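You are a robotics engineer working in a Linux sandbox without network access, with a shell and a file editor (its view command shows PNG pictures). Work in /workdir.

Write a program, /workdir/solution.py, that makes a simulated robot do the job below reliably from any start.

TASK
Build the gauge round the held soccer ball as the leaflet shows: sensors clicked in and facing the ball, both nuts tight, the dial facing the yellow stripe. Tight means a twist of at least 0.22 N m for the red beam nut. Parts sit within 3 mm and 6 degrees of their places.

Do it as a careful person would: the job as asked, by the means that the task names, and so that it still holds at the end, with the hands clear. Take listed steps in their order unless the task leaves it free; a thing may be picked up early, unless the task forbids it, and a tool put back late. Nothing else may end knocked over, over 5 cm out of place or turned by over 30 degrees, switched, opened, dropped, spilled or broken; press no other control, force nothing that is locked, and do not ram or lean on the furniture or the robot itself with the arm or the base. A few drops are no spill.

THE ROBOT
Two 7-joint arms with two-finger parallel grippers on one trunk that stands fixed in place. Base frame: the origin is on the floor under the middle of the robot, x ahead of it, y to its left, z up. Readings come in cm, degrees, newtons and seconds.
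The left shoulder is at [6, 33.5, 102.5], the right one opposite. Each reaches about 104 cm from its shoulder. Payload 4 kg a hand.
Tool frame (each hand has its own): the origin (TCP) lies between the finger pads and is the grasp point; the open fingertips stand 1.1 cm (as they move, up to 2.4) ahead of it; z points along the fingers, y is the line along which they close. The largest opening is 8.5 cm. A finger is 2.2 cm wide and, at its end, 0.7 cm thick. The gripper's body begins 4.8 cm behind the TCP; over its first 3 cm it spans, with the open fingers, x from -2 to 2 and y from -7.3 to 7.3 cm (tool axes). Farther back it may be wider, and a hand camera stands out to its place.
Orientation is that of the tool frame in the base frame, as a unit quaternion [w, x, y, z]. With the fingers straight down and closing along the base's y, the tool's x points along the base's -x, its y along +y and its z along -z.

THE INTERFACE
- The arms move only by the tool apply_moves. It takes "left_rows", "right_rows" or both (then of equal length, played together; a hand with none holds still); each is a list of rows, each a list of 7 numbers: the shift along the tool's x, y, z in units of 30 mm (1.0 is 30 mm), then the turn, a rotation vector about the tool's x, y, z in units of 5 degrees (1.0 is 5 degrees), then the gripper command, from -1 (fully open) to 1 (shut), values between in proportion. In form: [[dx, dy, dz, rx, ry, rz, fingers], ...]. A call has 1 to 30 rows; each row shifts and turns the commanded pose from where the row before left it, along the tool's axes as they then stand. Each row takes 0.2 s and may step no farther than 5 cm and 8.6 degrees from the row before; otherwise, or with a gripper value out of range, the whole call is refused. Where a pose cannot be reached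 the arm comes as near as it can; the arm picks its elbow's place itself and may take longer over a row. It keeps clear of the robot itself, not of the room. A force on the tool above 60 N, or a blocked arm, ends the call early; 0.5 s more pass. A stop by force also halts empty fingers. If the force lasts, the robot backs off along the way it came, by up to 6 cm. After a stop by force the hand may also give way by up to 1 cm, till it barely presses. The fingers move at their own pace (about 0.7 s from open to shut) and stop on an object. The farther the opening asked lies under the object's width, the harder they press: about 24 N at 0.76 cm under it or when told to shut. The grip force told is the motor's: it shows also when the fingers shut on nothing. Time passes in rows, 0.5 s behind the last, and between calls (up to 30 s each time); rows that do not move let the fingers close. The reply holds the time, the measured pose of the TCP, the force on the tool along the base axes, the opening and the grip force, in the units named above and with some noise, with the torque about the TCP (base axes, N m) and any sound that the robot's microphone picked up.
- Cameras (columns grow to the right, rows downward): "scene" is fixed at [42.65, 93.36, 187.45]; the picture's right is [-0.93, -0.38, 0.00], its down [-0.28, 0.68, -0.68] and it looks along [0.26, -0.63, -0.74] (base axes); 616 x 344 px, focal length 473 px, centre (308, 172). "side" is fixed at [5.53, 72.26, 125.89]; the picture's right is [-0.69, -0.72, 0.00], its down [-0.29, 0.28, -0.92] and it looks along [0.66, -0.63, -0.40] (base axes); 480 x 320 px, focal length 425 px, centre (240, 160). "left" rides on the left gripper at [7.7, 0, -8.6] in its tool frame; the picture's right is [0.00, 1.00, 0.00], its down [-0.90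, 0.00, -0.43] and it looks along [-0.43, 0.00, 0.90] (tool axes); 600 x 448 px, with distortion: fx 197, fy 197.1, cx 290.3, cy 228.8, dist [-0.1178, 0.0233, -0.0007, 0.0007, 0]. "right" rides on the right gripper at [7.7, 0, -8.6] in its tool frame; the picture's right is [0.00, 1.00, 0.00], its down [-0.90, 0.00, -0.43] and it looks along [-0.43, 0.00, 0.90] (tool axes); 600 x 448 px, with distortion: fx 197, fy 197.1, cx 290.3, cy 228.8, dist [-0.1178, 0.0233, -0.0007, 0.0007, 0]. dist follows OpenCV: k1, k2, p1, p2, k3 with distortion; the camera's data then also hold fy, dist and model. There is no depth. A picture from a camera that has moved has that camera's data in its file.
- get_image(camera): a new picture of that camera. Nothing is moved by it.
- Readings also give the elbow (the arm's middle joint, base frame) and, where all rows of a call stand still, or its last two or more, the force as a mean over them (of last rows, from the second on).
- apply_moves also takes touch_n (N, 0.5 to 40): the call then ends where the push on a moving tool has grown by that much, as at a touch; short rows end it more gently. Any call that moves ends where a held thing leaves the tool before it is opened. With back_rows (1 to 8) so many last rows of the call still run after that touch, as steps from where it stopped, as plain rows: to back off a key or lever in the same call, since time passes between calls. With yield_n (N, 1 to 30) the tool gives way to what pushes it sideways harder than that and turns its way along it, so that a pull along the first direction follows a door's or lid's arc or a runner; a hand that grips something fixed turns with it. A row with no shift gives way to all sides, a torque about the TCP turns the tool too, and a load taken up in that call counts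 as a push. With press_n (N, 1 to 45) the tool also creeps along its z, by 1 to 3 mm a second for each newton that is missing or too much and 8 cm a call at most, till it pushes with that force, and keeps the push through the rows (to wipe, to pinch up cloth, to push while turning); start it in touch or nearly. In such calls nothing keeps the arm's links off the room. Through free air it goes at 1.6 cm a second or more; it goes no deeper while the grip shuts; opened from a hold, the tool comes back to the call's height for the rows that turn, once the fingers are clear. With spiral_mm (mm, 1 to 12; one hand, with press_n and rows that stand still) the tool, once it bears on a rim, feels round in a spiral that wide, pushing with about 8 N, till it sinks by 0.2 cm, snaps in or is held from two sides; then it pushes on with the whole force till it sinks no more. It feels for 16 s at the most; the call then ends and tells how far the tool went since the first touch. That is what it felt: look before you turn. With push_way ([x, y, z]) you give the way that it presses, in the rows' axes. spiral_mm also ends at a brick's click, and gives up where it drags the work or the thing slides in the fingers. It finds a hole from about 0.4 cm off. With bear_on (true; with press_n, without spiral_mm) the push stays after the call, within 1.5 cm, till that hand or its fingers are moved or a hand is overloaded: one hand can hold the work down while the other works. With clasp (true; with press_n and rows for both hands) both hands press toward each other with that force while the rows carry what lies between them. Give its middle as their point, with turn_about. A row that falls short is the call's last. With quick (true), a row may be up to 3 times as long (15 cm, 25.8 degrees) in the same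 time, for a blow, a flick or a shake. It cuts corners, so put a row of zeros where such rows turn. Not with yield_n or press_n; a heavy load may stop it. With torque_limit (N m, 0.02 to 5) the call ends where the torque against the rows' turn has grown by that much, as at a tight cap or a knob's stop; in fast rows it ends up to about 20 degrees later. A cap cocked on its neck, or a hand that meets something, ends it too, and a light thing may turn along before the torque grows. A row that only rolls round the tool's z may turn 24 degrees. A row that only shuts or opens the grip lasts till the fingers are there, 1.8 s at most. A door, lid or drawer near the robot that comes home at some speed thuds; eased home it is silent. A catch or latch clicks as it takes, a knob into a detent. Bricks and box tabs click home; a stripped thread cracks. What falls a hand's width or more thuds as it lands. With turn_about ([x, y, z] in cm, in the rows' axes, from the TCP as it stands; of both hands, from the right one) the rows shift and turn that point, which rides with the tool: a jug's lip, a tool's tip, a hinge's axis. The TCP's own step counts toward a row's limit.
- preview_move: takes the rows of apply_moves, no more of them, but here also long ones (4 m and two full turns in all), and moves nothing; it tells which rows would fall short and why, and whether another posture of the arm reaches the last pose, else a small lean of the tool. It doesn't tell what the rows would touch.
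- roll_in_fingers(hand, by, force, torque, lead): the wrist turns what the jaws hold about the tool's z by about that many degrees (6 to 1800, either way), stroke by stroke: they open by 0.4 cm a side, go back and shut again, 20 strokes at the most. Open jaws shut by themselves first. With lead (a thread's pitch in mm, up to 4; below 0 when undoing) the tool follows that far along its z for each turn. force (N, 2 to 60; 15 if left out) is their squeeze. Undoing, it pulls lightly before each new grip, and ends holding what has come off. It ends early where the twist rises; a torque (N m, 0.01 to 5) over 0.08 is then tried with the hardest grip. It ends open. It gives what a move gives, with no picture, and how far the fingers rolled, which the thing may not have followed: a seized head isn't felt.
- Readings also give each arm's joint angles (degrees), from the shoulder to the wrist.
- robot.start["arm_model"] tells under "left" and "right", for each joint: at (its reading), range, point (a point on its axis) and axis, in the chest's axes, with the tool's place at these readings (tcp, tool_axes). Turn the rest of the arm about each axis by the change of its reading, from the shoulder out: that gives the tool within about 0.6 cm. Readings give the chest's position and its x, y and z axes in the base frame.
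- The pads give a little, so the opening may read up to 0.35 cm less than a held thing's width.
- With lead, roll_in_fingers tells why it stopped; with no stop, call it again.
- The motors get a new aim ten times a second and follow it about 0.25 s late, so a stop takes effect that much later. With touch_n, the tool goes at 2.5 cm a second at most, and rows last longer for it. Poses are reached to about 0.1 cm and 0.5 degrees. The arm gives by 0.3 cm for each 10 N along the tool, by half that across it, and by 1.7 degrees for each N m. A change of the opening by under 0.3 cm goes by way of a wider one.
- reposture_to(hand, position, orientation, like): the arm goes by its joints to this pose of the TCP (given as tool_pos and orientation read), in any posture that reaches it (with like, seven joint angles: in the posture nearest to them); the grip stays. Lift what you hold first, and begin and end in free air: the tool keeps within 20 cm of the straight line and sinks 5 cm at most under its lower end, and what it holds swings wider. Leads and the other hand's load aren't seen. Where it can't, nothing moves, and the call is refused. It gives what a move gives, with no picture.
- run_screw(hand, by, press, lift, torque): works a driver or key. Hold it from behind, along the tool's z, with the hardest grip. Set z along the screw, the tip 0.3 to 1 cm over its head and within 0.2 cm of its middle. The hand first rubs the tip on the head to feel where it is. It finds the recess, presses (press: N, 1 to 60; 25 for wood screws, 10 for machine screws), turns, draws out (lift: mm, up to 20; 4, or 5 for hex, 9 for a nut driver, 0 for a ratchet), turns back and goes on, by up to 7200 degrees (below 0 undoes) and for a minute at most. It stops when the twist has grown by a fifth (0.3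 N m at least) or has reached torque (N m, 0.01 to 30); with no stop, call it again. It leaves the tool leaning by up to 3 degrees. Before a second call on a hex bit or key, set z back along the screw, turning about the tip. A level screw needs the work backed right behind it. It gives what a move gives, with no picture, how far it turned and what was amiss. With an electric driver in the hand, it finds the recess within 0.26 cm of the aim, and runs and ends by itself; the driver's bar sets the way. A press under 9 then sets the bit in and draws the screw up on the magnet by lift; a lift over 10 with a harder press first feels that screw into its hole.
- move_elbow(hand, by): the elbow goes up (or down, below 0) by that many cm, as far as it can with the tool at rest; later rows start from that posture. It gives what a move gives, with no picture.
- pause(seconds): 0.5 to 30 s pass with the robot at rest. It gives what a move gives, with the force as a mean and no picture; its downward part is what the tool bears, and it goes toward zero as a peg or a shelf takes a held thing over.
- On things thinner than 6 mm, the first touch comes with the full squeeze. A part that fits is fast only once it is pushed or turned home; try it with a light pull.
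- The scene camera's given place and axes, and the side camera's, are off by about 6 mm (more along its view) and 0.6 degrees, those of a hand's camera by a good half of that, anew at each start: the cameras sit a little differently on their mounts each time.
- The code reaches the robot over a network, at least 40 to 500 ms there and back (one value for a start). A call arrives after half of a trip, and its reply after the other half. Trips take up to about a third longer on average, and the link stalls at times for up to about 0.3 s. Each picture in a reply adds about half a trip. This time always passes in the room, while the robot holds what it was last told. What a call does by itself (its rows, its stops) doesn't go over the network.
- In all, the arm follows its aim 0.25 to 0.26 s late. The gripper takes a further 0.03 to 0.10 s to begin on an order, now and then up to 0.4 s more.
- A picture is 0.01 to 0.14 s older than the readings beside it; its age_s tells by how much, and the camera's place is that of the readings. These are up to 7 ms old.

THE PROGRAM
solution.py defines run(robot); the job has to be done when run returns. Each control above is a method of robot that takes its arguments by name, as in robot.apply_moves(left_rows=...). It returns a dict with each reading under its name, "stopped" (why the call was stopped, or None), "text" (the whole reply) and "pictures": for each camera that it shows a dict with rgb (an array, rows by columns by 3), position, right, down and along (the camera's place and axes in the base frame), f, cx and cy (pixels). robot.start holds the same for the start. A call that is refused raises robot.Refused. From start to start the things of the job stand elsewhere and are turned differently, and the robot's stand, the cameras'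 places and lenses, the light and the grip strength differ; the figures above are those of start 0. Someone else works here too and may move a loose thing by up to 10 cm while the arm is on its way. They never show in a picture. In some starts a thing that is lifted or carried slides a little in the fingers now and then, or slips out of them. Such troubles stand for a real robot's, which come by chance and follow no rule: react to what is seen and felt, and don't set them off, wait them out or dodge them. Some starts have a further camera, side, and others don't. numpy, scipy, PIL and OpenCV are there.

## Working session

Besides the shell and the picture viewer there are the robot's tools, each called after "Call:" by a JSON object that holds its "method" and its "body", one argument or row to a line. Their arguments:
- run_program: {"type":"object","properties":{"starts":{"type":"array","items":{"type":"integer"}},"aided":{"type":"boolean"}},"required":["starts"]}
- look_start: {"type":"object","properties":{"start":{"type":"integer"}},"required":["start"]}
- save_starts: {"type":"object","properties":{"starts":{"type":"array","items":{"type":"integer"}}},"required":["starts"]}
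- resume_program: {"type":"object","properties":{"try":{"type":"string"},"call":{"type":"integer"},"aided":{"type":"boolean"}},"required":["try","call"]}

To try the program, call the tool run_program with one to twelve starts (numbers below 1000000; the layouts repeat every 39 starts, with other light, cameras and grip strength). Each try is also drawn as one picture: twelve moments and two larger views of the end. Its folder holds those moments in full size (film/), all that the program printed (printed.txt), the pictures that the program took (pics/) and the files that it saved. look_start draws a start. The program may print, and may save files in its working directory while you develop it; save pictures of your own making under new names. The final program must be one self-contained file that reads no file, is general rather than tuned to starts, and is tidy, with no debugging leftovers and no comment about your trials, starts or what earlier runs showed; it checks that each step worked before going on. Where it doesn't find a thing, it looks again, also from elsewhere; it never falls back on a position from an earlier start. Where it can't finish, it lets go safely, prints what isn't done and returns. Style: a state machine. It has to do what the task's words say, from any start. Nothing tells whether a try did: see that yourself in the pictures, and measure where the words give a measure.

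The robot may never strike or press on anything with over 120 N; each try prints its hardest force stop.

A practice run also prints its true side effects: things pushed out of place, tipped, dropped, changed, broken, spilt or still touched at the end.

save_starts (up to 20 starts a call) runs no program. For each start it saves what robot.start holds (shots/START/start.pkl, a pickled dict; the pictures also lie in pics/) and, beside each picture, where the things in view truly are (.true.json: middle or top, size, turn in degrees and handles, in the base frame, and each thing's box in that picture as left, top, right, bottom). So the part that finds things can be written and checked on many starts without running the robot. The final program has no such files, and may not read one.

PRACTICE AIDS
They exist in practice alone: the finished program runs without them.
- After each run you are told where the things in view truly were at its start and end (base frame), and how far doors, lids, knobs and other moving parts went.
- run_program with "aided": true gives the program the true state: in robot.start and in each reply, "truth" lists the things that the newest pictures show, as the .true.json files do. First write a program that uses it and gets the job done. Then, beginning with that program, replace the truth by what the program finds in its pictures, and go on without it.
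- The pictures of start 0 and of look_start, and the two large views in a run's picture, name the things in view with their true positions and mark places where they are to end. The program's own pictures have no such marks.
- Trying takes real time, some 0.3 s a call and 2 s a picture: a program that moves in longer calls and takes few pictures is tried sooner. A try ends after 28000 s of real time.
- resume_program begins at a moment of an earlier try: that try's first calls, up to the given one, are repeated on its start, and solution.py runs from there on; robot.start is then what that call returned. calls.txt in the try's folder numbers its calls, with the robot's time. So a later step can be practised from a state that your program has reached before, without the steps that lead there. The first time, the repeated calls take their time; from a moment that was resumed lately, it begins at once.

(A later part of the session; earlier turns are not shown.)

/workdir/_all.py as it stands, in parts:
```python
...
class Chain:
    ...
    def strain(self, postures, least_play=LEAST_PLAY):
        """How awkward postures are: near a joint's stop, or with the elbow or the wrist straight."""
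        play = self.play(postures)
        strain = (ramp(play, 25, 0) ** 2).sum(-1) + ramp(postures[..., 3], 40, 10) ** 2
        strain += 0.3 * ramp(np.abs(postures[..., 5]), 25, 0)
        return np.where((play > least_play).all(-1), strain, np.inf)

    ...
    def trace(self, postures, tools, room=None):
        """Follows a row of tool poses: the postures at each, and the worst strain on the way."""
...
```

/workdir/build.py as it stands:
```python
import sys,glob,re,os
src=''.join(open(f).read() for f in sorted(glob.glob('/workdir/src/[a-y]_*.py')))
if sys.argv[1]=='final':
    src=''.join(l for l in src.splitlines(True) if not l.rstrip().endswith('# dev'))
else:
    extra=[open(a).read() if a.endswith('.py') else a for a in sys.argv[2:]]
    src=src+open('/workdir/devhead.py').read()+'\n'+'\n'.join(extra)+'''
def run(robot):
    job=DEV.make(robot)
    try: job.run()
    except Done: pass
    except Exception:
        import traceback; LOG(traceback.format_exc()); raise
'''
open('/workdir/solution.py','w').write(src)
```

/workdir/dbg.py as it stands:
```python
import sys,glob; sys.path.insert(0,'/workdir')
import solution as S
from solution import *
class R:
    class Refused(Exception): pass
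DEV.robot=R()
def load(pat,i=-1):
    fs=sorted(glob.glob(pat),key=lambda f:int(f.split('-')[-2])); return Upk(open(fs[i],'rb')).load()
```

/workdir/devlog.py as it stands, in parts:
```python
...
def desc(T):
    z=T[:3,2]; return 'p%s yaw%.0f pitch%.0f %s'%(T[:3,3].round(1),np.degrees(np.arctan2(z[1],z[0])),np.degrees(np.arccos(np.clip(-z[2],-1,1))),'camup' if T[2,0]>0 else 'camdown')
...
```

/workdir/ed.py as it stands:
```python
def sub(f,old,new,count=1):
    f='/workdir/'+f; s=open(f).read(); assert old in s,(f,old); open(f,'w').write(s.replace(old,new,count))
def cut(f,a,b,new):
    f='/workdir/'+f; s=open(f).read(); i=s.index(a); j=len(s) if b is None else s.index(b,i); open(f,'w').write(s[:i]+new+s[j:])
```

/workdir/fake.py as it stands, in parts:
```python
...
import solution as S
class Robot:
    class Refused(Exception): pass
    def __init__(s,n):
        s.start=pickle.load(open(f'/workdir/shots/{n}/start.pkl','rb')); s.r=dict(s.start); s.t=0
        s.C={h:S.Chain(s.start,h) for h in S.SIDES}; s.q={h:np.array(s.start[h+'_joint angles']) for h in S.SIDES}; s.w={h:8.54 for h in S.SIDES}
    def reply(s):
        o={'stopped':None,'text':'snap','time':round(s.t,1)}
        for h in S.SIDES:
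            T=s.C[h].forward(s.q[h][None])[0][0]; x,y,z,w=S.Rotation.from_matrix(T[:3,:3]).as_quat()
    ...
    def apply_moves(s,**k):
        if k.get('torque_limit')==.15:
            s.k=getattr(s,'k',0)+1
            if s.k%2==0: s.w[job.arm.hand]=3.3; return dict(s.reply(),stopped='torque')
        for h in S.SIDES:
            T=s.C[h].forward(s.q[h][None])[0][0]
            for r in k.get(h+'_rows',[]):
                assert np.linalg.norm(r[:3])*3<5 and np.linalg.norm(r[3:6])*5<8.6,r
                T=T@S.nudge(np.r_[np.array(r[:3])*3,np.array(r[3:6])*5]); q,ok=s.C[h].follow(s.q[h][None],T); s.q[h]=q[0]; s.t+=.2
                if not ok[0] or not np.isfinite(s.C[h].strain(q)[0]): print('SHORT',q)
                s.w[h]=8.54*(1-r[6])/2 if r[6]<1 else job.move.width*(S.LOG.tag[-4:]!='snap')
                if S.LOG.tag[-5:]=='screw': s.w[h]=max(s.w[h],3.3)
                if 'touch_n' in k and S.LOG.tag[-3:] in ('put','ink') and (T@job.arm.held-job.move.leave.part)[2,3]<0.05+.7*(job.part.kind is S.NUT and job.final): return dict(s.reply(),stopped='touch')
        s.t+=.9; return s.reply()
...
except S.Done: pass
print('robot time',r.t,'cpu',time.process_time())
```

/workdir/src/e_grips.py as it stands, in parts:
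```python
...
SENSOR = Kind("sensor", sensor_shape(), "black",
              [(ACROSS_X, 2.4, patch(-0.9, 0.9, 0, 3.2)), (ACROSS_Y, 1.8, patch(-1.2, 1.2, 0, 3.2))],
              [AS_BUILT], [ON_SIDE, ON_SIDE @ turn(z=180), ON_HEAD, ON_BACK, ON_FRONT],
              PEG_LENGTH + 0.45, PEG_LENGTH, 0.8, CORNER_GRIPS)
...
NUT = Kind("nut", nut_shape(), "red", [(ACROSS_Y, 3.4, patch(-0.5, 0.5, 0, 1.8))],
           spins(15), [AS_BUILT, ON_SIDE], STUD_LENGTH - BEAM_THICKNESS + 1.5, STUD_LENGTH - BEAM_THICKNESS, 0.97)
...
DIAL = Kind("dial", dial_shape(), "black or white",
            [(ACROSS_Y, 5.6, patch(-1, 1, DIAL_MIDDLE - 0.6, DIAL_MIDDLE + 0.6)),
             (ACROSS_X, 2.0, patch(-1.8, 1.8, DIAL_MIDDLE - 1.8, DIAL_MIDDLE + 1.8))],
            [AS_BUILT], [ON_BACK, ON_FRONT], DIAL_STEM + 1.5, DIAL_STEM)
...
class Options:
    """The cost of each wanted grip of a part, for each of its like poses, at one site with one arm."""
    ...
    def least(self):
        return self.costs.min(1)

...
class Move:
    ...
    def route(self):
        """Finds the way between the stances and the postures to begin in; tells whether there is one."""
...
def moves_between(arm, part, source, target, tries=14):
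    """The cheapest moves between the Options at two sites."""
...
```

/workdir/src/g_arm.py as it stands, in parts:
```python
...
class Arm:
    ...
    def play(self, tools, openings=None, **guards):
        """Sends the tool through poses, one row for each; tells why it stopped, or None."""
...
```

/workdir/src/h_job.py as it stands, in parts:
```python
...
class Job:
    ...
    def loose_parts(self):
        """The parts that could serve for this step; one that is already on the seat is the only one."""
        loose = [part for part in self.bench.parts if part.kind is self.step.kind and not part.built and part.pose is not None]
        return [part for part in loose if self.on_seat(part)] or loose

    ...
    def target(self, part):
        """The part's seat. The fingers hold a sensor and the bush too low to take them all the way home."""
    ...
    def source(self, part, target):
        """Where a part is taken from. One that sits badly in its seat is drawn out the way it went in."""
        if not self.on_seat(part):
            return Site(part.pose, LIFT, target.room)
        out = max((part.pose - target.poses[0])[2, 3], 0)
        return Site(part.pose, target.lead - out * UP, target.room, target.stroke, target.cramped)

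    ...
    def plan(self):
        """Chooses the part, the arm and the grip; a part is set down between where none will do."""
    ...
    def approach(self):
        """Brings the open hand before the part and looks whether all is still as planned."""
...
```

```bash
cd /workdir && cat > e1.py <<'E'
from ed import *
sub('fake.py',"if not ok[0] or not np.isfinite(s.C[h].strain(q)[0]): print('SHORT',q)","if (not ok[0] or s.C[h].play(q).min()<0) and getattr(s,'said',0)!=S.LOG.n: s.said=S.LOG.n; S.LOG('SHORT',q.round())")
sub('fake.py',"class Robot:","S.LOG.f=open('log.txt','w')\nfor f in __import__('glob').glob('*.pkl'): os.remove(f)\nclass Robot:")
sub('fake.py',"print('robot time'","S.LOG('robot time'")
E
PYTHONPATH=. python3 e1.py; python3 build.py dev; export OPENBLAS_NUM_THREADS=1; (timeout 500 python3 fake.py 0 > f0.txt 2>&1 &  timeout 500 python3 fake.py 7 > f1.txt 2>&1; wait); for s in 0 7; do grep -E "^plan|SETB|SHORT|robot time|Trace|Error" /tmp/f_start$s/log.txt | cut -c1-200; done; cat f0.txt f1.txt | tail -30
```

```text
plan True 0 left 4.40 0.07 p[71.7 16.9 76.9] yaw-19 pitch0 camup 4.80 -> p[ 70.4 -27.3  89.2] yaw-0 pitch90 camup 4.80
plan True 0 left 3.64 0.32 p[65.7 26.8 76.9] yaw-26 pitch0 camup 4.80 -> p[70.4  7.7 87.2] yaw0 pitch90 camup 4.80
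plan True 0 right 3.33 0.30 p[ 80.9 -43.4  79.2] yaw-10 pitch60 camup 5.00 -> p[ 71.2 -27.3  85.4] yaw-0 pitch60 camup 5.80
plan True 0 right 5.33 0.10 p[ 82.  -38.7  80.3] yaw61 pitch50 camup 5.80 -> p[69.8  7.7 86.5] yaw-0 pitch50 camup 5.80
plan False 0 right 8.54 0.01 p[ 71.  -53.   77.2] yaw-115 pitch20 camup 6.20 -> p[ 56.4 -18.1  77.2] yaw-30 pitch20 camup 6.20
plan True 0 right 5.26 2.19 p[ 56.1 -17.9  76.7] yaw-30 pitch60 camup 6.20 -> p[ 71.8 -28.1  88.9] yaw90 pitch60 camup 6.20
plan False 0 right 6.94 0.02 p[ 67.9 -39.1  77.4] yaw93 pitch10 camup 6.20 -> p[56.7  2.  77.4] yaw180 pitch10 camup 6.20
plan True 0 left 3.45 0.18 p[55.9  2.  76.8] yaw0 pitch60 camup 6.20 -> p[71.8  8.3 89. ] yaw-90 pitch60 camup 6.20
SHORT [[ -34.   53.  -88.   87. -126.  -30.  179.]]
SHORT [[ -26.   73. -104.   61. -135.  -62.  221.]]
SHORT [[ -16.   76. -107.   36. -139.  -84.  241.]]
SHORT [[ -16.   76. -107.   36. -139.  -84.  241.]]
SHORT [[ -16.   76. -107.   36. -139.  -84.  241.]]
SHORT [[ -16.   76. -107.   37. -139.  -83.  241.]]
SHORT [[ -21.   87. -105.   49. -136.  -74.  244.]]
SHORT [[ -22.   94. -103.   52. -133.  -70.  248.]]
SHORT [[ -23.   94. -103.   51. -133.  -71.  249.]]
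SETBACK there is no way to take it to its place
SETBACK there is no way to take it to its place
SETBACK there is no way to take it to its place
SETBACK there is no way to take it to its place
SETBACK there is no way to take it to its place
SETBACK there is no way to take it to its place
SETBACK there is no way to take it to its place
SETBACK there is no way to take it to its place
SETBACK there is no way to take it to its place
SHORT [[ -32.   90. -103.   60. -134.  -71.  241.]]
robot time 337.85 cpu 156.64
plan True 0 left 4.55 0.14 p[73.2 16.5 76.9] yaw-132 pitch0 camdown 4.80 -> p[ 70.4 -27.3  87.2] yaw-0 pitch90 camup 4.80
plan True 0 left 3.43 0.30 p[74.3 25.6 76.9] yaw-126 pitch0 camdown 4.80 -> p[70.4  7.7 87.2] yaw-0 pitch90 camup 4.80
plan True 0 right 4.18 0.14 p[ 79.6 -47.5  80.3] yaw30 pitch50 camup 5.80 -> p[ 69.8 -27.3  86.5] yaw-0 pitch50 camup 5.80
plan True 0 right 4.52 0.42 p[ 77.9 -38.2  79.2] yaw64 pitch60 camup 5.80 -> p[71.2  7.7 85.4] yaw-0 pitch60 camup 5.80
plan False 0 right 8.15 0.00 p[ 66.5 -52.5  77.2] yaw-92 pitch20 camup 6.20 -> p[ 56.4 -18.1  77.2] yaw-30 pitch20 camup 6.20
plan True 0 right 5.24 2.58 p[ 56.1 -17.9  76.7] yaw-30 pitch60 camup 6.20 -> p[ 71.8 -28.1  88.9] yaw90 pitch60 camup 6.20
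plan False 0 right 6.24 0.17 p[ 66.7 -36.6  77.2] yaw70 pitch20 camup 6.20 -> p[62.  16.9 77.2] yaw90 pitch20 camup 6.20
plan True 0 left 2.71 0.01 p[62.  18.1 76.8] yaw-90 pitch60 camup 6.20 -> p[71.8  8.3 89. ] yaw-90 pitch60 camup 6.20
plan True 0 right 6.96 0.72 p[ 59.5 -40.   82.2] yaw178 pitch25 camup 4.20 -> p[ 70.1 -23.2  93.4] yaw6 pitch25 camup 2.80
SETBACK the right arm finds no way to its next place
plan True 0 right 6.96 0.72 p[ 59.5 -40.   82.2] yaw178 pitch25 camup 4.20 -> p[ 70.1 -23.2  93.4] yaw6 pitch25 camup 2.80
SETBACK the right arm finds no way to its next place
plan True 0 right 6.96 0.71 p[ 59.5 -40.   82.2] yaw178 pitch25 camup 4.20 -> p[ 70.1 -23.2  93.4] yaw6 pitch25 camup 2.80
SETBACK the right arm finds no way to its next place
plan True 0 right 6.96 0.68 p[ 59.5 -40.   82.2] yaw178 pitch25 camup 4.20 -> p[ 70.1 -23.2  93.4] yaw6 pitch25 camup 2.80
SETBACK the right arm finds no way to its next place
plan True 0 right 7.44 0.14 p[ 59.5 -40.   82.2] yaw178 pitch25 camdown 4.20 -> p[ 70.1 -23.2  93.4] yaw6 pitch25 camdown 2.80
plan True 0 right 6.22 0.06 p[ 55.7 -45.3  82.2] yaw-2 pitch30 camup 4.20 -> p[70.1  3.6 93.4] yaw-5 pitch30 camup 2.80
plan True 0 left 5.86 0.41 p[76.3 36.5 76.6] yaw-4 pitch55 camup 4.80 -> p[ 71.8  -8.7 105.6] yaw-90 pitch55 camup 4.80
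plan True 0 right 5.83 1.07 p[ 58.3 -30.7  77.2] yaw76 pitch20 camup 5.20 -> p[ 71.7 -27.5 107.8] yaw60 pitch20 camup 5.20
plan True 0 left 6.00 0.27 p[55.6 12.  77.2] yaw19 pitch30 camup 5.20 -> p[ 71.5   7.5 107.8] yaw30 pitch30 camup 5.20
plan True 0 left 5.32 0.00 p[59.1 -1.1 77.3] yaw-88 pitch60 camup 4.40 -> p[ 71.5  -8.5 107. ] yaw-75 pitch60 camup 4.40
plan True 0 right 3.97 0.03 p[ 56.7 -52.   83.4] yaw-2 pitch30 camup 7.40 -> p[ 71.3  -9.8 110.8] yaw0 pitch30 camup 7.40
robot time 634.11 cpu 137.90
right sensor: there is no way to take it to its place
right sensor: there is no way to take it to its place
right sensor: there is no way to take it to its place
right sensor: there is no way to take it to its place
right sensor: there is no way to take it to its place
right sensor: there is no way to take it to its place
right sensor: there is no way to take it to its place
right sensor: there is no way to take it to its place
right sensor: there is no way to take it to its place
Not done: right sensor, left sensor, beam, right nut, left nut, bush, dial
right sensor: the right arm finds no way to its next place
right sensor: the right arm finds no way to its next place
right sensor: the right arm finds no way to its next place
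right sensor: the right arm finds no way to its next place
The gauge is built.
```

```bash
cd /workdir && cat src/c_vision.py
```

```text
# --------------------------------------------------------------------------- pictures

GRID = 3    # masks are worked out for every third pixel


def camera_pose(picture):
    pose = np.eye(4)
    axes = np.array([picture["right"], picture["down"], picture["along"]], float).T
    pose[:3, :3] = Rotation.from_matrix(axes).as_matrix()
    pose[:3, 3] = picture["position"]
    return pose


def read_pixels(image, pixels):
    """The image's values at pixel places of any array shape (rows, columns, 2)."""
    pixels = pixels.astype(np.float32)
    return cv2.remap(image, pixels[..., 0], pixels[..., 1], cv2.INTER_LINEAR, borderMode=cv2.BORDER_REPLICATE)


class View:
    """A hand camera's picture, with the tool's pose and opening when it was taken."""

    def __init__(self, picture, lens, opening):
        self.lens, self.opening = lens, opening
        self.tool = camera_pose(picture) @ inverse(lens.given)
        self.smooth = cv2.GaussianBlur(np.asarray(picture["rgb"], np.float32), (0, 0), 0.6)
        self.gripper = Solids(gripper_boxes(opening))
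        self.maps = {}

    @property
    def camera(self):
        return self.tool @ self.lens.mount

    def project(self, points):
        """Pixels of points in the base frame, and which of them fall in the picture."""
        return self.lens.project(carry(inverse(self.camera), points))

    def in_plain_sight(self, points, blockers=None, ball=None):
        """Which points are in the picture and behind neither gripper, blockers nor ball."""
        eye = self.camera[:3, 3]
        seen = self.project(points)[1]
        seen &= ~self.gripper.hide(carry(inverse(self.tool), points), self.lens.mount[:3, 3], 0.12)
        if blockers is not None:
            seen &= ~blockers.hide(points, eye, 0.0)
        if ball is not None:
            way = eye - points
            share = np.clip(((ball - points) * way).sum(1) / (way * way).sum(1), 0, 1)
            seen &= np.linalg.norm(points + way * share[:, None] - ball, axis=1) > BALL_RADIUS + 0.2
        return seen

    def on_level(self, pixels, height):
        """Where the rays through pixels come down to a height."""
        rays = self.lens.rays(pixels) @ self.camera[:3, :3].T
        eye = self.camera[:3, 3]
        return eye + rays * ((height - eye[2]) / np.minimum(rays[:, 2], -1e-3))[:, None]

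    def open_pixels(self, boxes=(), ball=None):
        """1 where a pixel shows neither the gripper nor one of the boxes nor the ball."""
        hidden = self.lens.gripper_mask(round(self.opening, 1)).copy()
        rays, eye = self.lens.grid @ self.camera[:3, :3].T, self.camera[:3, 3]
        for solid in boxes:
            way = solid[0][:3, 3] - eye
            near = rays @ way > math.sqrt(max(way @ way - solid[1] @ solid[1], 0))
            hidden[near] |= Solids([solid]).hide(eye + 200 * rays[near], eye, 0.0)
        if ball is not None:
            hidden |= rays @ (ball - eye) > math.sqrt(max((ball - eye) @ (ball - eye) - BALL_RADIUS ** 2, 0))
        hidden = hidden.reshape(-1, len(range(1, self.lens.size[0], GRID))).astype(np.uint8)
        hidden = cv2.dilate(cv2.resize(hidden, None, fx=GRID, fy=GRID, interpolation=cv2.INTER_NEAREST), np.ones((3, 3)))
        shown = np.zeros(self.smooth.shape[:2], np.float32)
        height, width = np.minimum(shown.shape, hidden.shape) - 3
        shown[3:height, 3:width] = 1 - hidden[3:height, 3:width]
        return shown

    def tints(self):
        """Per pixel: log brightness, redness and yellowness."""
        logs = np.log(cv2.GaussianBlur(self.smooth, (0, 0), 0.67) + 6)
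        return np.dstack([logs.mean(2), logs[..., 0] - logs[..., 1], logs[..., 1] - logs[..., 2]])

    def likeness(self, colour):
        """Per pixel, from 0 to 1, how well it matches a colour, judged against the bench's wood."""
        if colour not in self.maps:
            light, red, yellow = np.moveaxis(self.tints() - self.lens.wood, 2, 0)
            self.maps[colour] = COLOURS[colour](light, red, yellow).astype(np.float32)
        return self.maps[colour]


COLOURS = {
    "blue": lambda light, red, yellow: ramp(-red - yellow, 0.75, 1.15),
    "orange": lambda light, red, yellow: ramp(red, 0.15, 0.33) * ramp(yellow - 0.3 * red, -0.2, -0.02),
    "red": lambda light, red, yellow: ramp(red, 0.12, 0.3) * ramp(0.3 * red - yellow, 0.15, 0.35),
    "yellow": lambda light, red, yellow: ramp(yellow - red, 0.12, 0.32) * ramp(-red, -0.3, -0.15),
    "grey": lambda light, red, yellow: ramp(-red - yellow, 0.2, 0.45) * ramp(red + yellow, -1.2, -0.9),
    "black": lambda light, red, yellow: ramp(-light, 0.5, 1.0),
    "pale": lambda light, red, yellow: ramp(light, -0.7, -0.3) * ramp(-red - yellow, 0.05, 0.25),
    "black or white": lambda light, red, yellow: ramp(-light, 0.5, 1.0) + ramp(light, 0.25, 0.4) * ramp(-red - yellow, 0.2, 0.4),
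}


class Lens:
    """A hand camera: its optics, its place on the gripper and the colour that it gives wood."""

    def __init__(self, picture, tool):
        self.given = inverse(tool) @ camera_pose(picture)
        self.mount = self.given
        self.focal = np.array([picture["f"], picture.get("fy", picture["f"])], float)
        self.centre = np.array([picture["cx"], picture["cy"]], float)
        self.distortion = np.array(picture.get("dist", np.zeros(5)), float)
        self.size = np.array(np.shape(picture["rgb"])[1::-1])
        self.wood = None
        columns, rows = np.meshgrid(*(np.arange(1, size, GRID) for size in self.size))
        self.grid = self.rays(np.c_[columns.ravel(), rows.ravel()])

    @functools.lru_cache(32)
    def gripper_mask(self, opening):
        """Which rays of the grid meet the camera's own gripper."""
        eye = self.mount[:3, 3]
        return Solids(gripper_boxes(opening)).hide(eye + 200 * self.grid @ self.mount[:3, :3].T, eye, 0.15)

    def rays(self, pixels):
        matrix = np.array([[self.focal[0], 0, self.centre[0]], [0, self.focal[1], self.centre[1]], [0, 0, 1]])
        flat = cv2.undistortPointsIter(pixels[:, None].astype(float), matrix, self.distortion, None, None,
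                                       (cv2.TERM_CRITERIA_COUNT, 25, 0))[:, 0]
        return unit(np.c_[flat, np.ones(len(flat))])

    def project(self, points):
        k1, k2, p1, p2, k3 = self.distortion
        depth = np.maximum(points[..., 2], 0.1)
        x, y = points[..., 0] / depth, points[..., 1] / depth
        r2 = np.minimum(x * x + y * y, 9)
        gain = 1 + r2 * (k1 + r2 * (k2 + r2 * k3))
        pixels = np.stack([x * gain + 2 * p1 * x * y + p2 * (r2 + 2 * x * x),
                           y * gain + 2 * p2 * x * y + p1 * (r2 + 2 * y * y)], -1) * self.focal + self.centre
        u, v = pixels[..., 0], pixels[..., 1]
        return pixels, (depth > 1) & (u > 5) & (v > 5) & (u < self.size[0] - 6) & (v < self.size[1] - 6)


# --------------------------------------------------------------------------- fitting edges

def visible_edges(shape, eye):
    """Which edge samples show from the eye, given in the shape's own axes."""
    toward = unit(eye - shape.points)
    a, b = (shape.normals_a * toward).sum(1), (shape.normals_b * toward).sum(1)
    silhouette = a * b < 0
    crease = (shape.kinds != Shape.ROUND) & (np.minimum(a, b) > 0.2)
    shown = np.flatnonzero(silhouette | crease)
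    own = Solids(shape.boxes)
    touching = (own.distances(shape.points[shown]) < 0.03).sum(0)
    return shown[~own.hide(shape.points[shown], eye, -0.04) & ((touching < 2) | silhouette[shown])]


def nearest_edges(image, pixels, normals, reach):
    """Along each normal, the offset to the most telling edge within reach, and its contrast."""
    offsets = np.arange(-reach - 1.5, reach + 1.6, 0.5)
    line = pixels[:, None] + offsets[None, :, None] * normals[:, None]
    side = (normals[:, ::-1] * [-1.2, 1.2])[:, None]
    profile = sum(read_pixels(image, line + k * side) for k in (-1, 0, 1)) / 3
    slope = np.linalg.norm(profile[:, 4:] - profile[:, :-4], axis=2)
    left, middle, right = slope[:, :-2], slope[:, 1:-1], slope[:, 2:]
    places = offsets[3:-3]
    merit = np.sqrt(middle) * ((middle >= left) & (middle > right)) * np.exp(-0.5 * (places / (0.8 * reach)) ** 2)
    best = merit.argmax(1)
    rows = np.arange(len(best))
    left, middle, right = left[rows, best], middle[rows, best], right[rows, best]
    fine = 0.25 * (left - right) / np.minimum(left - 2 * middle + right, -1e-6)
    return places[best] + np.clip(fine, -0.25, 0.25), middle * (merit[rows, best] > 0)


class Sighting:
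    """One shape in one view. place(values) gives the shape's pose, mount(values) the camera's."""

    def __init__(self, view, shape, place, blockers=None, ball=None, mount=None):
        self.view, self.shape, self.place = view, shape, place
        self.blockers, self.ball = blockers, ball
        self.mount = mount or (lambda values: view.lens.mount)

    def pixels(self, values, points):
        to_camera = inverse(self.view.tool @ self.mount(values)) @ self.place(values)
        return self.view.lens.project(carry(to_camera, points))[0]

    def pick(self, values):
        pose = self.place(values)
        shown = visible_edges(self.shape, carry(inverse(pose), self.view.camera[:3, 3]))
        return shown[self.view.in_plain_sight(carry(pose, self.shape.points[shown]), self.blockers, self.ball)]

    def measure(self, values, reach):
        shown = self.pick(values)
        self.points = self.shape.points[shown]
        self.found = self.normals = np.zeros((0, 2))
        self.weights = np.zeros(0)
        if len(shown):
            pixels = self.pixels(values, self.points)
            along = unit(self.pixels(values, self.points + 0.05 * self.shape.tangents[shown]) - pixels)
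            self.normals = along[:, ::-1] * [-1, 1]
            offsets, contrast = nearest_edges(self.view.smooth, pixels, self.normals, reach)
            self.found = pixels + offsets[:, None] * self.normals
            self.weights = ramp(contrast, 4, 22)

    def misses(self, values):
        return ((self.pixels(values, self.points) - self.found) * self.normals).sum(1)

    def hits(self, values):
        """Which edge samples lie on an edge of the picture."""
        return (np.abs(self.misses(values)) < 1.0) & (self.weights > 0.15)


class PadSighting(Sighting):
    """The camera's own open fingers in one view."""

    def __init__(self, view, mount):
        super().__init__(view, PADS, lambda values: view.tool, mount=mount)

    def pick(self, values):
        return np.arange(len(PADS.points))


class Fit:
    """Moves values until the sightings' edges lie on the pictures' edges.

    spread tells how far each value may be from zero. Afterwards, count is how many of the edge
    samples in sight lie on an edge, and support is their share.
    """

    def __init__(self, sightings, spread, values=None, reaches=(4, 3, 2, 2)):
        spread = np.asarray(spread, float)
        values = np.zeros(len(spread)) if values is None else np.array(values, float)

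        def misses(at):
            return np.concatenate([sighting.misses(at) for sighting in sightings])

        for reach in reaches:
            for sighting in sightings:
                sighting.measure(values, reach)
            contrast = np.concatenate([sighting.weights for sighting in sightings])
            miss = misses(values)
            slopes = np.array([(misses(values + step) - miss) / 0.01 for step in np.eye(len(values)) * 0.01]).T
            step = np.zeros(len(values))
            for scale in (0.5, 0.35, 0.25, 0.25):
                weights = contrast / (1 + ((miss + slopes @ step) / (scale * reach)) ** 2) ** 2
                normal = slopes.T @ (slopes * weights[:, None]) + np.diag(spread ** -2)
                step = -np.linalg.solve(normal, slopes.T @ (weights * miss) + values / spread ** 2)
            values = values + step
        hits = np.concatenate([sighting.hits(values) for sighting in sightings])
        self.values, self.count, self.samples = values, int(hits.sum()), len(hits)
        self.support = self.count / max(self.samples, 1)
```

```bash
cd /workdir && cat src/f_finding.py
```

```text
# --------------------------------------------------------------------------- finding things

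CELL = 0.5
CHART = np.stack(np.meshgrid(np.arange(BENCH_FRONT, BENCH_BACK + 10, CELL), np.arange(BENCH_RIGHT, BENCH_LEFT, CELL),
                             indexing="ij"), -1)


def on_bench(points, margin=0.0):
    x, y = points[..., 0], points[..., 1]
    return (x > BENCH_FRONT + margin) & (x < BENCH_BACK + 10) & (y > BENCH_RIGHT + margin) & (y < BENCH_LEFT - margin)


def wood_tint(views):
    """The bench's colour in one camera: the warmer half of what lies where the bench is."""
    samples = []
    for view in views:
        rows, columns = (index[::40] for index in np.nonzero(view.open_pixels()))
        samples.append(view.tints()[rows, columns][on_bench(view.on_level(np.c_[columns, rows], BENCH_TOP), 2)])
    samples = np.concatenate(samples)
    warmth = samples[:, 1] + samples[:, 2]
    return np.median(samples[warmth > np.median(warmth)], 0)


def tint_at(views, colour, points):
    """The mean likeness to a colour of what the views show at some points."""
    values = [read_pixels(view.likeness(colour), view.project(points)[0][None])[0, view.in_plain_sight(points)]
              for view in views]
    return np.concatenate(values + [[0.0]]).mean()


def find_stripe(views):
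    """The base's rough pose from its yellow stripe, or None."""
    top = BENCH_TOP + PLATE_THICKNESS
    points = np.concatenate([view.on_level(np.argwhere(view.likeness("yellow") * view.open_pixels() > 0.5)[:, ::-1], top)
                             for view in views if (view.likeness("yellow") > 0.5).any()] + [np.zeros((0, 3))])
    points = np.unique(np.round(points[on_bench(points), :2] * 4), axis=0) / 4
    if len(points) < 60:
        return None
    pairs = points[DICE.integers(len(points), size=(300, 2))]
    across = unit(pairs[:, 0] - pairs[:, 1])[:, ::-1] * [1, -1]
    near = np.abs(((points - pairs[:, :1]) * across[:, None]).sum(2)) < 0.7
    points = points[near[(near.sum(1) * across.any(1)).argmax()]]
    way = np.linalg.svd(points - points.mean(0), full_matrices=False)[2][0]
    places = np.sort((points - points.mean(0)) @ way)
    start = places[(np.searchsorted(places, places + 40.5) - np.arange(len(places))).argmax()]
    end = places[places < start + 40.5][-1]
    if end - start < 37:
        return None
    middle = shift(*(points.mean(0) + way * (start + end) / 2), top) @ turn(z=math.degrees(math.atan2(way[1], way[0])))
    plate = np.array([[-3.5, y, 0] for y in (-21, -14, -12, 12, 14, 21)])
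    return max((middle @ turn(z=side) @ shift(5.5) for side in (90, -90)),
               key=lambda pose: tint_at(views, "grey", carry(pose, plate)))


def calibrate(views, base):
    """The base's exact pose, or None. Each lens learns how it really sits on its gripper.

    The base's edges give a first fit; the cameras' own open fingers then sharpen it.
    """
    place, ball = Freedom(np.zeros(6), np.zeros(3)).mover(base), carry(base, BALL_HEIGHT * UP)
    lenses = list(dict.fromkeys(view.lens for view in views))
    spread = np.array([1, 1, 0.05, 0.02, 0.02, 2] + [0.4, 0.4, 0.4, 0.5, 0.5, 0.5] * len(lenses))
    plates, pads = [], []
    for i, lens in enumerate(lenses, 1):
        def mount(values, i=i, given=lens.given):
            return given @ nudge(values[6 * i:6 * i + 6])
        plates.append([Sighting(view, BASE, place, ball=ball, mount=mount) for view in views if view.lens is lens])
        pads.append([PadSighting(view, mount) for view in views if view.lens is lens])
    values = np.zeros(len(spread))
    for _ in range(6):
        values = Fit(sum(plates, []), spread, values, (8, 7, 6, 5, 4, 3, 2, 2)).values
        values = Fit(sum(plates + pads, []), spread, values, (6, 5, 4, 3, 2, 2, 1.5)).values
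        supports = [np.concatenate([sighting.hits(values) for sighting in group]).mean() for group in plates + pads]
        LOG("calib", values, np.array(supports), six(place(values)))  # dev
        if min(supports[:len(lenses)]) > 0.65 and min(supports[len(lenses):]) > 0.8:
            for lens, group in zip(lenses, pads):
                lens.mount = group[0].mount(values)
            Lens.gripper_mask.cache_clear()
            return place(values)
        values = values + DICE.normal(0, spread / 5)
    return None


def resemblance(view, shown, kind, poses, reach):
    """For each pose, summed over its edges in sight: how well they show, and their number.

    An edge counts for its contrast, a silhouette also for the part's colour ending there.
    reach is in pixels to either side.
    """
    shape, some, eye = kind.shape, kind.coarse, view.camera[:3, 3]
    eyes = np.einsum("nij,ni->nj", poses[:, :3, :3], eye - poses[:, :3, 3])
    toward = unit(eyes[:, None] - shape.points[some])
    a, b = (toward * shape.normals_a[some]).sum(2), (toward * shape.normals_b[some]).sum(2)
    pose, edge = np.nonzero((a * b < 0) | ((np.minimum(a, b) > 0.2) & (shape.kinds[some] == Shape.OUTLINE)))
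    silhouette, sample = (a * b < 0)[pose, edge], some[edge]
    out = np.cross(shape.tangents[sample], toward[pose, edge])
    out *= np.sign((out * (shape.normals_a + shape.normals_b)[sample]).sum(1) + 1e-9)[:, None]
    to_camera = (inverse(view.camera) @ poses)[pose]
    points = np.einsum("nij,nj->ni", to_camera[:, :3, :3], shape.points[sample]) + to_camera[:, :3, 3]
    pixels, inside = view.lens.project(points)
    step = reach * unit(view.lens.project(points + 0.05 * np.einsum("nij,nj->ni", to_camera[:, :3, :3], out))[0] - pixels)

    def read(image, side):
        columns, rows = np.clip(np.round(pixels + side * step), 0, view.lens.size - 1).astype(int).T
        return image[rows, columns]

    likeness = view.likeness(kind.colour)
    weight = inside * read(shown, 1) * read(shown, -1)
    contrast = ramp(np.linalg.norm(read(view.smooth, 1) - read(view.smooth, -1), axis=1), 8, 40)
    colour = read(likeness, -1) - 0.7 * read(likeness, 1)
    merit = np.where(silhouette, 0.3 * contrast + 0.7 * colour, contrast * 0.8)
    sums, counts = np.bincount(pose, weight * merit, len(poses)), np.bincount(pose, weight, len(poses))
    pixels, inside = view.project(carry(poses, shape.telltales[:, :3]))
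    columns, rows = np.moveaxis(np.clip(np.round(pixels), 0, view.lens.size - 1).astype(int), -1, 0)
    weight = 3 * inside * shown[rows, columns]
    return sums + (weight * (0.3 + (likeness[rows, columns] - 0.5) * shape.telltales[:, 3])).sum(1), counts + weight.sum(1)


def jostle(poses, pivot, frame, spread):
    """Each pose moved by chance along the frame's axes and turned about its pivot."""
    steps = DICE.normal(size=(len(poses), 6)) * spread
    turns = Rotation.from_rotvec(steps[:, 3:] @ frame[:3, :3].T, degrees=True).as_matrix()
    pivots, moved = carry(poses, pivot[None])[:, 0], poses.copy()
    moved[:, :3, :3] = turns @ poses[:, :3, :3]
    moved[:, :3, 3] = pivots + steps[:, :3] @ frame[:3, :3].T - moved[:, :3, :3] @ pivot
    return moved


class Freedom:
    """How far a part's pose may be off, along and about a frame's axes, round a pivot in the part."""

    def __init__(self, spread, pivot, frame=np.eye(4)):
        self.spread, self.pivot, self.frame = np.array(spread, float), np.asarray(pivot, float), frame

    def mover(self, pose):
        at = self.frame.copy()
        at[:3, 3] = carry(pose, self.pivot)
        rest = inverse(at) @ pose
        return lambda values: at @ nudge(values[:6]) @ rest


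def lying(kind, pose=None):
    """The freedom of a part that rests on something level. An upright round part keeps its turn."""
    keeps_turn = pose is not None and len(kind.alike) > 4 and abs(pose[2, 2]) > 0.95
    return Freedom([0.7, 0.7, 0.02, 0.1, 0.1, 0.01 if keeps_turn else min(20, 90 / kind.size)], kind.middle)


def propped(kind, pose, scale=1.0):
    """The freedom of a part that may also lean, or lie higher or lower."""
    lean_by = min(8, 40 / kind.size)
    return Freedom(np.array([0.4, 0.4, 0.4, lean_by, lean_by, lying(kind, pose).spread[5] / 2]) * scale, kind.middle)


class Match:
    """A part's pose that fits some views, and how sure it is."""

    def __init__(self, pose, fit, score):
        self.pose, self.score = pose, score
        self.support, self.count, self.samples = fit.support, fit.count, fit.samples
        self.merit = (self.support + score) / 2

    @property
    def sure(self):
        return self.count >= 25 and self.support > 0.4 and self.merit > 0.5

    @property
    def refuted(self):
        return self.samples >= 40 and self.merit < 0.28


class Search:
    """Looks for one kind of part in some views; boxes and the ball are known things in them."""

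    def __init__(self, views, kind, boxes, ball):
        self.views, self.kind, self.ball = views, kind, ball
        self.blockers = Solids(boxes) if boxes else None
        self.shown = [view.open_pixels() for view in views]

    def scores(self, poses, reach):
        totals, spots = np.zeros((2, len(poses))), carry(poses, self.kind.spots)
        for view, shown in zip(self.views, self.shown):
            pixels, inside = view.project(spots)
            columns, rows = np.moveaxis(np.clip(pixels, 0, view.lens.size - 1).astype(int), -1, 0)
            seen = (inside * shown[rows, columns]).any(1)
            if seen.any():
                totals[:, seen] += resemblance(view, shown, self.kind, poses[seen], reach)
        return totals[0] / (totals[1] + 8)

    def chart(self, height):
        """The bench from above: how well the views agree on the part's colour at a height."""
        points = np.c_[CHART.reshape(-1, 2), np.full(CHART.size // 2, height)]
        sums, counts = np.zeros((2, len(points)))
        for view, shown in zip(self.views, self.shown):
            pixels, inside = view.project(points)
            columns, rows = np.round(pixels[inside]).astype(int).T
            sums[inside] += shown[rows, columns] * view.likeness(self.kind.colour)[rows, columns]
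            counts[inside] += shown[rows, columns]
        return (sums / (counts + 0.1)).reshape(CHART.shape[:2]).astype(np.float32)

    def proposals(self, rest):
        """Poses of one rest whose footprint covers the colour on the chart, with none round it."""
        kind, poses, merits = self.kind, [], []
        chart, half = self.chart(carry(rest, kind.middle)[2]), int((kind.size / 2 + 3) / CELL)
        for spin in spins(2 if kind.long else 15):
            inside = np.zeros((2 * half + 1,) * 2, np.float32)
            for (x, y, _), radius in zip(carry(spin @ rest, kind.balls[:, :3]) / CELL + half, kind.balls[:, 3] / CELL):
                cv2.circle(inside, (round(y), round(x)), round(radius - 0.3), 1, -1)
            ring = cv2.dilate(inside, np.ones((11, 11))) - cv2.dilate(inside, np.ones((7, 7)))
            cover = cv2.filter2D(chart, -1, inside / inside.sum() - 0.7 * ring / ring.sum(), borderType=cv2.BORDER_CONSTANT)
            rows, columns = np.nonzero((cover > 0.15) & (cover >= cv2.dilate(cover, np.ones((5, 5)))))
            poses += [shift(*place) @ spin @ rest for place in CHART[rows, columns]]
            merits += list(cover[rows, columns])
        return [poses[i] for i in np.argsort(merits)[::-1][:300]]

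    def breed(self, poses, freedom, families=6):
        """Improves the best few unlike poses by trial, from coarse to fine."""
        scores, heads = self.scores(poses, 4), []
        middles = carry(poses, self.kind.middle[None])[:, 0]
        while len(heads) < families and scores.max(initial=0) > 0.15:
            best = scores.argmax()
            heads.append(poses[best])
            turned = np.abs(poses[:, :3, :3] - poses[best, :3, :3]).max((1, 2)) > 0.5
            away = np.abs((middles - middles[best]) @ poses[best, :3, :3])
            scores[(away < np.maximum(self.kind.extent / 2, 1.5)).all(1) & (~turned | self.kind.long)] = 0
        heads = np.reshape(heads, (-1, 4, 4))
        for scale, reach in ((1, 4), (0.7, 3), (0.4, 3), (0.25, 2), (0.12, 1.5)):
            if len(heads):
                young = jostle(np.repeat(heads, 60, 0), freedom.pivot, freedom.frame, freedom.spread * scale)
                young[::60] = heads
                heads = young[self.scores(young, reach).reshape(-1, 60).argmax(1) + 60 * np.arange(len(heads))]
        return heads

    def fit(self, pose, freedom, reaches=(3, 2, 2)):
        place = freedom.mover(pose)
        fit = Fit([Sighting(view, self.kind.shape, place, self.blockers, self.ball) for view in self.views],
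                  freedom.spread, reaches=reaches)
        pose = place(fit.values)
        return Match(pose, fit, self.scores(pose[None], 2)[0])

    def best_of(self, poses, freedom, most=4):
        order = np.argsort(-self.scores(poses, 2))[:most] if len(poses) else []
        return max((self.fit(poses[i], freedom) for i in order), key=lambda match: match.merit, default=None)

    def near(self, pose, freedom):
        """The part where it is thought to be, or as far from there as its freedom lets it be."""
        match = self.fit(pose, freedom, (4, 3, 2, 2))
        if match.sure and match.support > 0.85:
            return match
        tries = jostle(np.tile(pose, (500, 1, 1)), freedom.pivot, freedom.frame, freedom.spread)
        other = self.best_of(self.breed(tries, Freedom(freedom.spread / 2, freedom.pivot, freedom.frame), 2), freedom)
        return other if other and other.merit > match.merit + 0.03 else match

    def leave_out(self, boxes):
        """Keeps the search off the pixels that show the ball, the leaflet or some known things."""
        self.shown = [view.open_pixels([*boxes, LEAFLET, NEXT_TABLE], self.ball) for view in self.views]

    def anywhere(self, rests):
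        """The best match among the part's poses at rest, wherever on the bench it is."""
        freedom = lying(self.kind)
        poses = np.reshape([pose for rest in rests for pose in self.proposals(rest)], (-1, 4, 4))
        heads = self.breed(poses, freedom, 4 + 2 * len(rests))
        scores = self.scores(heads, 2)
        rivals = [heads[i] for i in np.argsort(-scores)[:3 + len(rests) // 3] if scores[i] > scores.max() - 0.2]
        matches = [self.fit(pose, freedom) for rival in rivals for pose in self.variants(rival)]
        return max(matches, key=lambda match: match.merit + 0.04 * match.pose[2, 2], default=None)

    def variants(self, pose):
        """Settles what a fit leaves open: which way a part faces, and where a long part's ends may be."""
        pose = self.fit(pose, lying(self.kind)).pose
        if self.kind is DIAL:
            return [pose if self.face_shows(pose) >= 0 else pose @ turn(z=180)]
        middle, way = shift(*carry(pose, self.kind.middle)), pose[:3, self.kind.extent.argmax()]
        poses = np.array([shift(*way * slide) @ middle @ spin @ inverse(middle) @ pose for spin in spins(180)
                          for slide in (np.arange(-8, 8, 0.2) if self.kind.long else [0])])
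        pose = poses[self.scores(poses, 2).argmax()]
        return [shift(*way * slide) @ pose for slide in ((-0.6, 0, 0.6) if self.kind.long else [0])]

    def face_shows(self, dial):
        """Above 0 where the dial's white face and dark back are seen as its pose has them, below 0 if swapped."""
        evidence = 0.0
        for view in self.views:
            slant = unit(carry(inverse(dial), view.camera[:3, 3]) - DIAL_MIDDLE * UP)[0]
            points = carry(dial, np.array([[np.sign(slant), y, DIAL_MIDDLE + z] for y, z in circle(1.4, sides=12)]))
            white = read_pixels(view.likeness("pale"), view.project(points)[0][None])[0] - 0.4
            evidence -= slant * ramp(abs(slant), 0.1, 0.3) * white[view.in_plain_sight(points, self.blockers, self.ball)].sum()
        return evidence
```

```bash
cd /workdir && grep -n -m1 SHORT /tmp/f_start0/log.txt; n=$(grep -n -m1 SHORT /tmp/f_start0/log.txt | cut -d: -f1); sed -n "$((n-22)),$((n+25))p" /tmp/f_start0/log.txt | cut -c1-220
```

```text
250:SHORT [[ -34.   53.  -88.   87. -126.  -30.  179.]]
  #122 t280.2 r apply19 {'touch_n': 5} p[56.746  2.    77.363] F[0, 0, 0] T[0, 0, 0.5] w4.4/0 J[21, 68, -33, 51, 25, 76, 135] touch snap
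height -0.00
== left carrier/release n 122 cpu 60 mem 168
  #123 t281.3 r apply1  p[56.746  2.    77.363] F[0, 0, 0] T[0, 0, 0.5] w6.2/0 J[21, 68, -33, 51, 25, 76, 135]  snap
  #124 t283.0 r apply4  p[58.135  2.    85.241] F[0, 0, 0] T[0, 0, 0.5] w6.2/0 J[22, 64, -34, 41, 24, 87, 137]  snap
== left carrier/inspect n 124 cpu 60 mem 168
== left carrier/next_step n 124 cpu 60 mem 168
== left carrier/plan n 124 cpu 60 mem 168
plan True 0 left 3.45 0.18 p[55.9  2.  76.8] yaw0 pitch60 camup 6.20 -> p[71.8  8.3 89. ] yaw-90 pitch60 camup 6.20
== left carrier/approach n 124 cpu 63 mem 169
  strain 0.00 1.30
  preview every row is in reach
  #126 t289.9 r apply30  p[ 42.346 -39.236 106.983] F[0, 0, 0] T[0, 0, 0.5] w6.2/0 J[-35, -7, -14, 114, -17, 52, 39]  snap
  #127 t291.2 r apply2  p[ 42. -42. 108.] F[0, 0, 0] T[0, 0, 0.5] w6.2/0 J[-38, -8, -14, 112, -15, 53, 31]  snap
  #128 t292.3 l apply1  p[ 42.  38. 108.] F[0, 0, 0] T[0, 0, 0.5] w6.2/0 J[106, 18, 139, 115, -29, 59, 44]  snap
  strain inf 0.78
  #129 t300.1 l repos  p[ 48.  28. 122.] F[0, 0, 0] T[0, 0, 0.5] w6.2/0 J[26, -21, 5, 119, -138, -30, 133]  snap
  #130 t304.6 l apply18  p[49.013  2.    80.827] F[0, 0, 0] T[0, 0, 0.5] w6.2/0 J[44, 57, -25, 124, -62, -77, 12]  snap
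== left carrier/pick n 130 cpu 68 mem 169
  #131 t306.5 l apply5 {'touch_n': 6} p[55.941  2.    76.827] F[0, 0, 0] T[0, 0, 0.5] w6.2/0 J[38, 63, -21, 115, -54, -72, 15]  snap
  #132 t307.6 l apply1  p[55.941  2.    76.827] F[0, 0, 0] T[0, 0, 0.5] w4.4/0 J[38, 63, -21, 115, -54, -72, 15]  snap
== left carrier/bring n 132 cpu 68 mem 169
SHORT [[ -34.   53.  -88.   87. -126.  -30.  179.]]
  #133 t314.5 l apply30  p[ 70.132   7.488 111.571] F[0, 0, 0] T[0, 0, 0.5] w4.4/0 J[-29, 71, -103, 67, -134, -56, 214]  snap
SHORT [[ -26.   73. -104.   61. -135.  -62.  221.]]
  #134 t316.4 l apply5  p[ 71.83    8.334 109.927] F[0, 0, 0] T[0, 0, 0.5] w4.4/0 J[-16, 76, -107, 36, -139, -84, 241]  snap
== left carrier/put n 134 cpu 68 mem 169
SHORT [[ -16.   76. -107.   36. -139.  -84.  241.]]
  #135 t317.5 l apply1  p[ 71.83    8.334 109.927] F[0, 0, 0] T[0, 0, 0.5] w4.4/0 J[-16, 76, -107, 36, -139, -84, 241]  snap
SHORT [[ -16.   76. -107.   36. -139.  -84.  241.]]
  #136 t318.6 l apply1  p[ 71.83    8.334 109.927] F[0, 0, 0] T[0, 0, 0.5] w4.4/0 J[-16, 76, -107, 36, -139, -84, 241]  snap
SHORT [[ -16.   76. -107.   36. -139.  -84.  241.]]
  #137 t319.7 l apply1  p[ 71.83    8.334 109.927] F[0, 0, 0] T[0, 0, 0.5] w4.4/0 J[-16, 76, -107, 36, -139, -84, 241]  snap
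SHORT [[ -16.   76. -107.   37. -139.  -83.  241.]]
  #138 t326.6 l apply30 {'touch_n': 5} p[71.83   8.334 98.527] F[0, 0, 0] T[0, 0, 0.5] w4.4/0 J[-21, 86, -105, 48, -136, -75, 244]  snap
SHORT [[ -21.   87. -105.   49. -136.  -74.  244.]]
  #139 t331.0 l apply28 {'touch_n': 5} p[71.83   8.334 89.027] F[0, 0, 0] T[0, 0, 0.5] w4.4/0 J[-22, 94, -103, 52, -133, -70, 248] touch snap
height -0.00
== left carrier/sink n 139 cpu 69 mem 169
== left carrier/release n 139 cpu 69 mem 169
SHORT [[ -22.   94. -103.   52. -133.  -70.  248.]]
  #140 t332.1 l apply1  p[71.83   8.334 89.027] F[0, 0, 0] T[0, 0, 0.5] w6.2/0 J[-22, 94, -103, 52, -133, -70, 248]  snap
SHORT [[ -23.   94. -103.   51. -133.  -71.  249.]]
  #141 t333.8 l apply4  p[71.83  15.263 93.027] F[0, 0, 0] T[0, 0, 0.5] w6.2/0 J[-27, 91, -105, 49, -135, -77, 250]  snap
== left carrier/inspect n 141 cpu 69 mem 169
== left carrier/next_step n 141 cpu 69 mem 169
== left carrier/next_step n 141 cpu 69 mem 169
== right sensor/plan n 141 cpu 69 mem 169
```

```bash
cd /workdir && cat > x1.py <<'E'
from dbg import *
job=load('/tmp/f_start0/st_124-*approach.pkl')
m=job.move; c=m.arm.chain
print(m.postures.round())
tr,w=c.trace(m.postures,m.path); print(w); print(tr[::4,0].round())
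tr,w=c.trace(np.array([[44, 57, -25, 124, -62, -77, 12.]]),m.path); print(w); print(tr[::4,0].round())
E
export OPENBLAS_NUM_THREADS=1; python3 x1.py
```

```text
[[  29.   68.  -48.  123.  123.   98. -156.]
 [  49.   55.  -18.  124.  -63.  -72.   10.]
 [  62.   53.    0.  125.  -63.  -59.    2.]
 [  76.   54.   18.  125.  -61.  -46.   -6.]
 [  22.   79.  -62.  123.  129.  111. -146.]
 [  87.   59.   35.  125.  -55.  -33.  -18.]
 [  38.   61.  -34.  123.  119.   85. -163.]
 [  97.   66.   50.  126.  -39.  -23.  -39.]
 [  49.   55.  -18.  124.  117.   72. -170.]
 [ 104.   76.   64.  126.    3.  -16.  -87.]]
[0.13 0.23 0.27 0.28 0.6  0.28 0.31 0.28 0.68 0.26]
[[  29.   68.  -48.  123.  123.   98. -156.]
 [  23.   69.  -45.  116.  130.   89. -149.]
 [  16.   55.  -51.  118.  124.   81. -139.]
 [   5.   41.  -59.  116.  115.   68. -124.]
 [ -10.   33.  -66.  109.  109.   49. -104.]
 [ -25.   35.  -73.   98.   88.   27.  -64.]
 [ -34.   54.  -92.   90.   68.   33.  -17.]
 [ -31.   70. -105.   76.   58.   50.   17.]
 [ -23.   77. -112.   55.   50.   71.   44.]
 [ -15.   77. -113.   36.   47.   85.   59.]
 [ -20.   91. -110.   50.   51.   75.   63.]
 [ -24.   95. -110.   51.   52.   76.   67.]]
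[inf]
[[  44.   57.  -25.  124.  -62.  -77.   12.]
 [  38.   59.  -21.  117.  -56.  -71.   17.]
 [  33.   44.  -23.  119.  -60.  -62.   28.]
 [  27.   29.  -24.  116.  -67.  -47.   46.]
 [  17.   20.  -23.  110.  -73.  -27.   65.]
 [ -12.   22.  -45.   98. -117.   -9.  131.]
 [ -34.   47.  -84.   90. -125.  -25.  171.]]
```

```bash
cd /workdir && cat > x1.py <<'E'
from dbg import *
import time
job=load('/tmp/f_start0/st_141-*plan.pkl',0)
print(job.step.name, six(job.bench.block))
for p in job.bench.parts:
    if p.kind in (SENSOR,DIAL,NUT): print(p.kind.name,six(p.pose))
for part in job.loose_parts():
    site=job.target(part)
    for arm in job.arms.values():
        t=Options(part.kind,site,arm.chain)
        s=Options(part.kind,job.source(part,site),arm.chain)
        print(arm.hand,'target',t.least[:16].round(1)); print('  source',s.least[:16].round(1), np.isfinite(s.least).sum(), s.least.min())
        ms=moves_between(arm,part,s,t)
        for m in ms: print('   ',round(m.cost,2),desc(m.take.tool),desc(m.leave.tool),m.take.strain,m.leave.strain,m.route(),m.strain)
E
export OPENBLAS_NUM_THREADS=1; python3 x1.py
```

```text
right sensor [ 57.66 -43.82  78.2 ][ -0.   -0.  -94.3]
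nut [54.3 12.2 74. ][  0.   0. -88.]
nut [ 55.6 -29.2  74. ][  0.   0. -75.]
dial [ 57.2 -49.9  78.2][ 0.  0. -4.]
sensor [ 58.1 -37.8  78.2][ -0.  -0. -94.]
sensor [ 57.7 -43.3  78.2][ -0.  -0. -94.]
right target [inf inf inf inf inf inf inf inf 2.1 2.6 2.  2.5 1.9 2.5 2.  2.5]
  source [0.7 1.2 0.6 1.1 0.6 1.1 0.5 1.  inf inf inf inf 1.1 1.3 0.7 0.9] 506 0.30307154457660346
left target [inf inf inf inf inf inf inf inf inf inf inf inf inf inf inf inf]
  source [inf inf inf inf inf inf inf inf inf inf inf inf inf inf inf inf] 97 0.613211007423105
right target [inf inf inf inf inf inf inf inf 2.1 2.6 2.  2.5 1.9 2.5 2.  2.5]
  source [0.8 1.4 0.8 1.3 0.7 1.2 0.7 1.1 inf inf inf inf 1.3 1.6 0.8 1. ] 489 0.3111806148968663
left target [inf inf inf inf inf inf inf inf inf inf inf inf inf inf inf inf]
  source [inf inf inf inf inf inf inf inf inf inf inf inf inf inf inf inf] 0 inf
```

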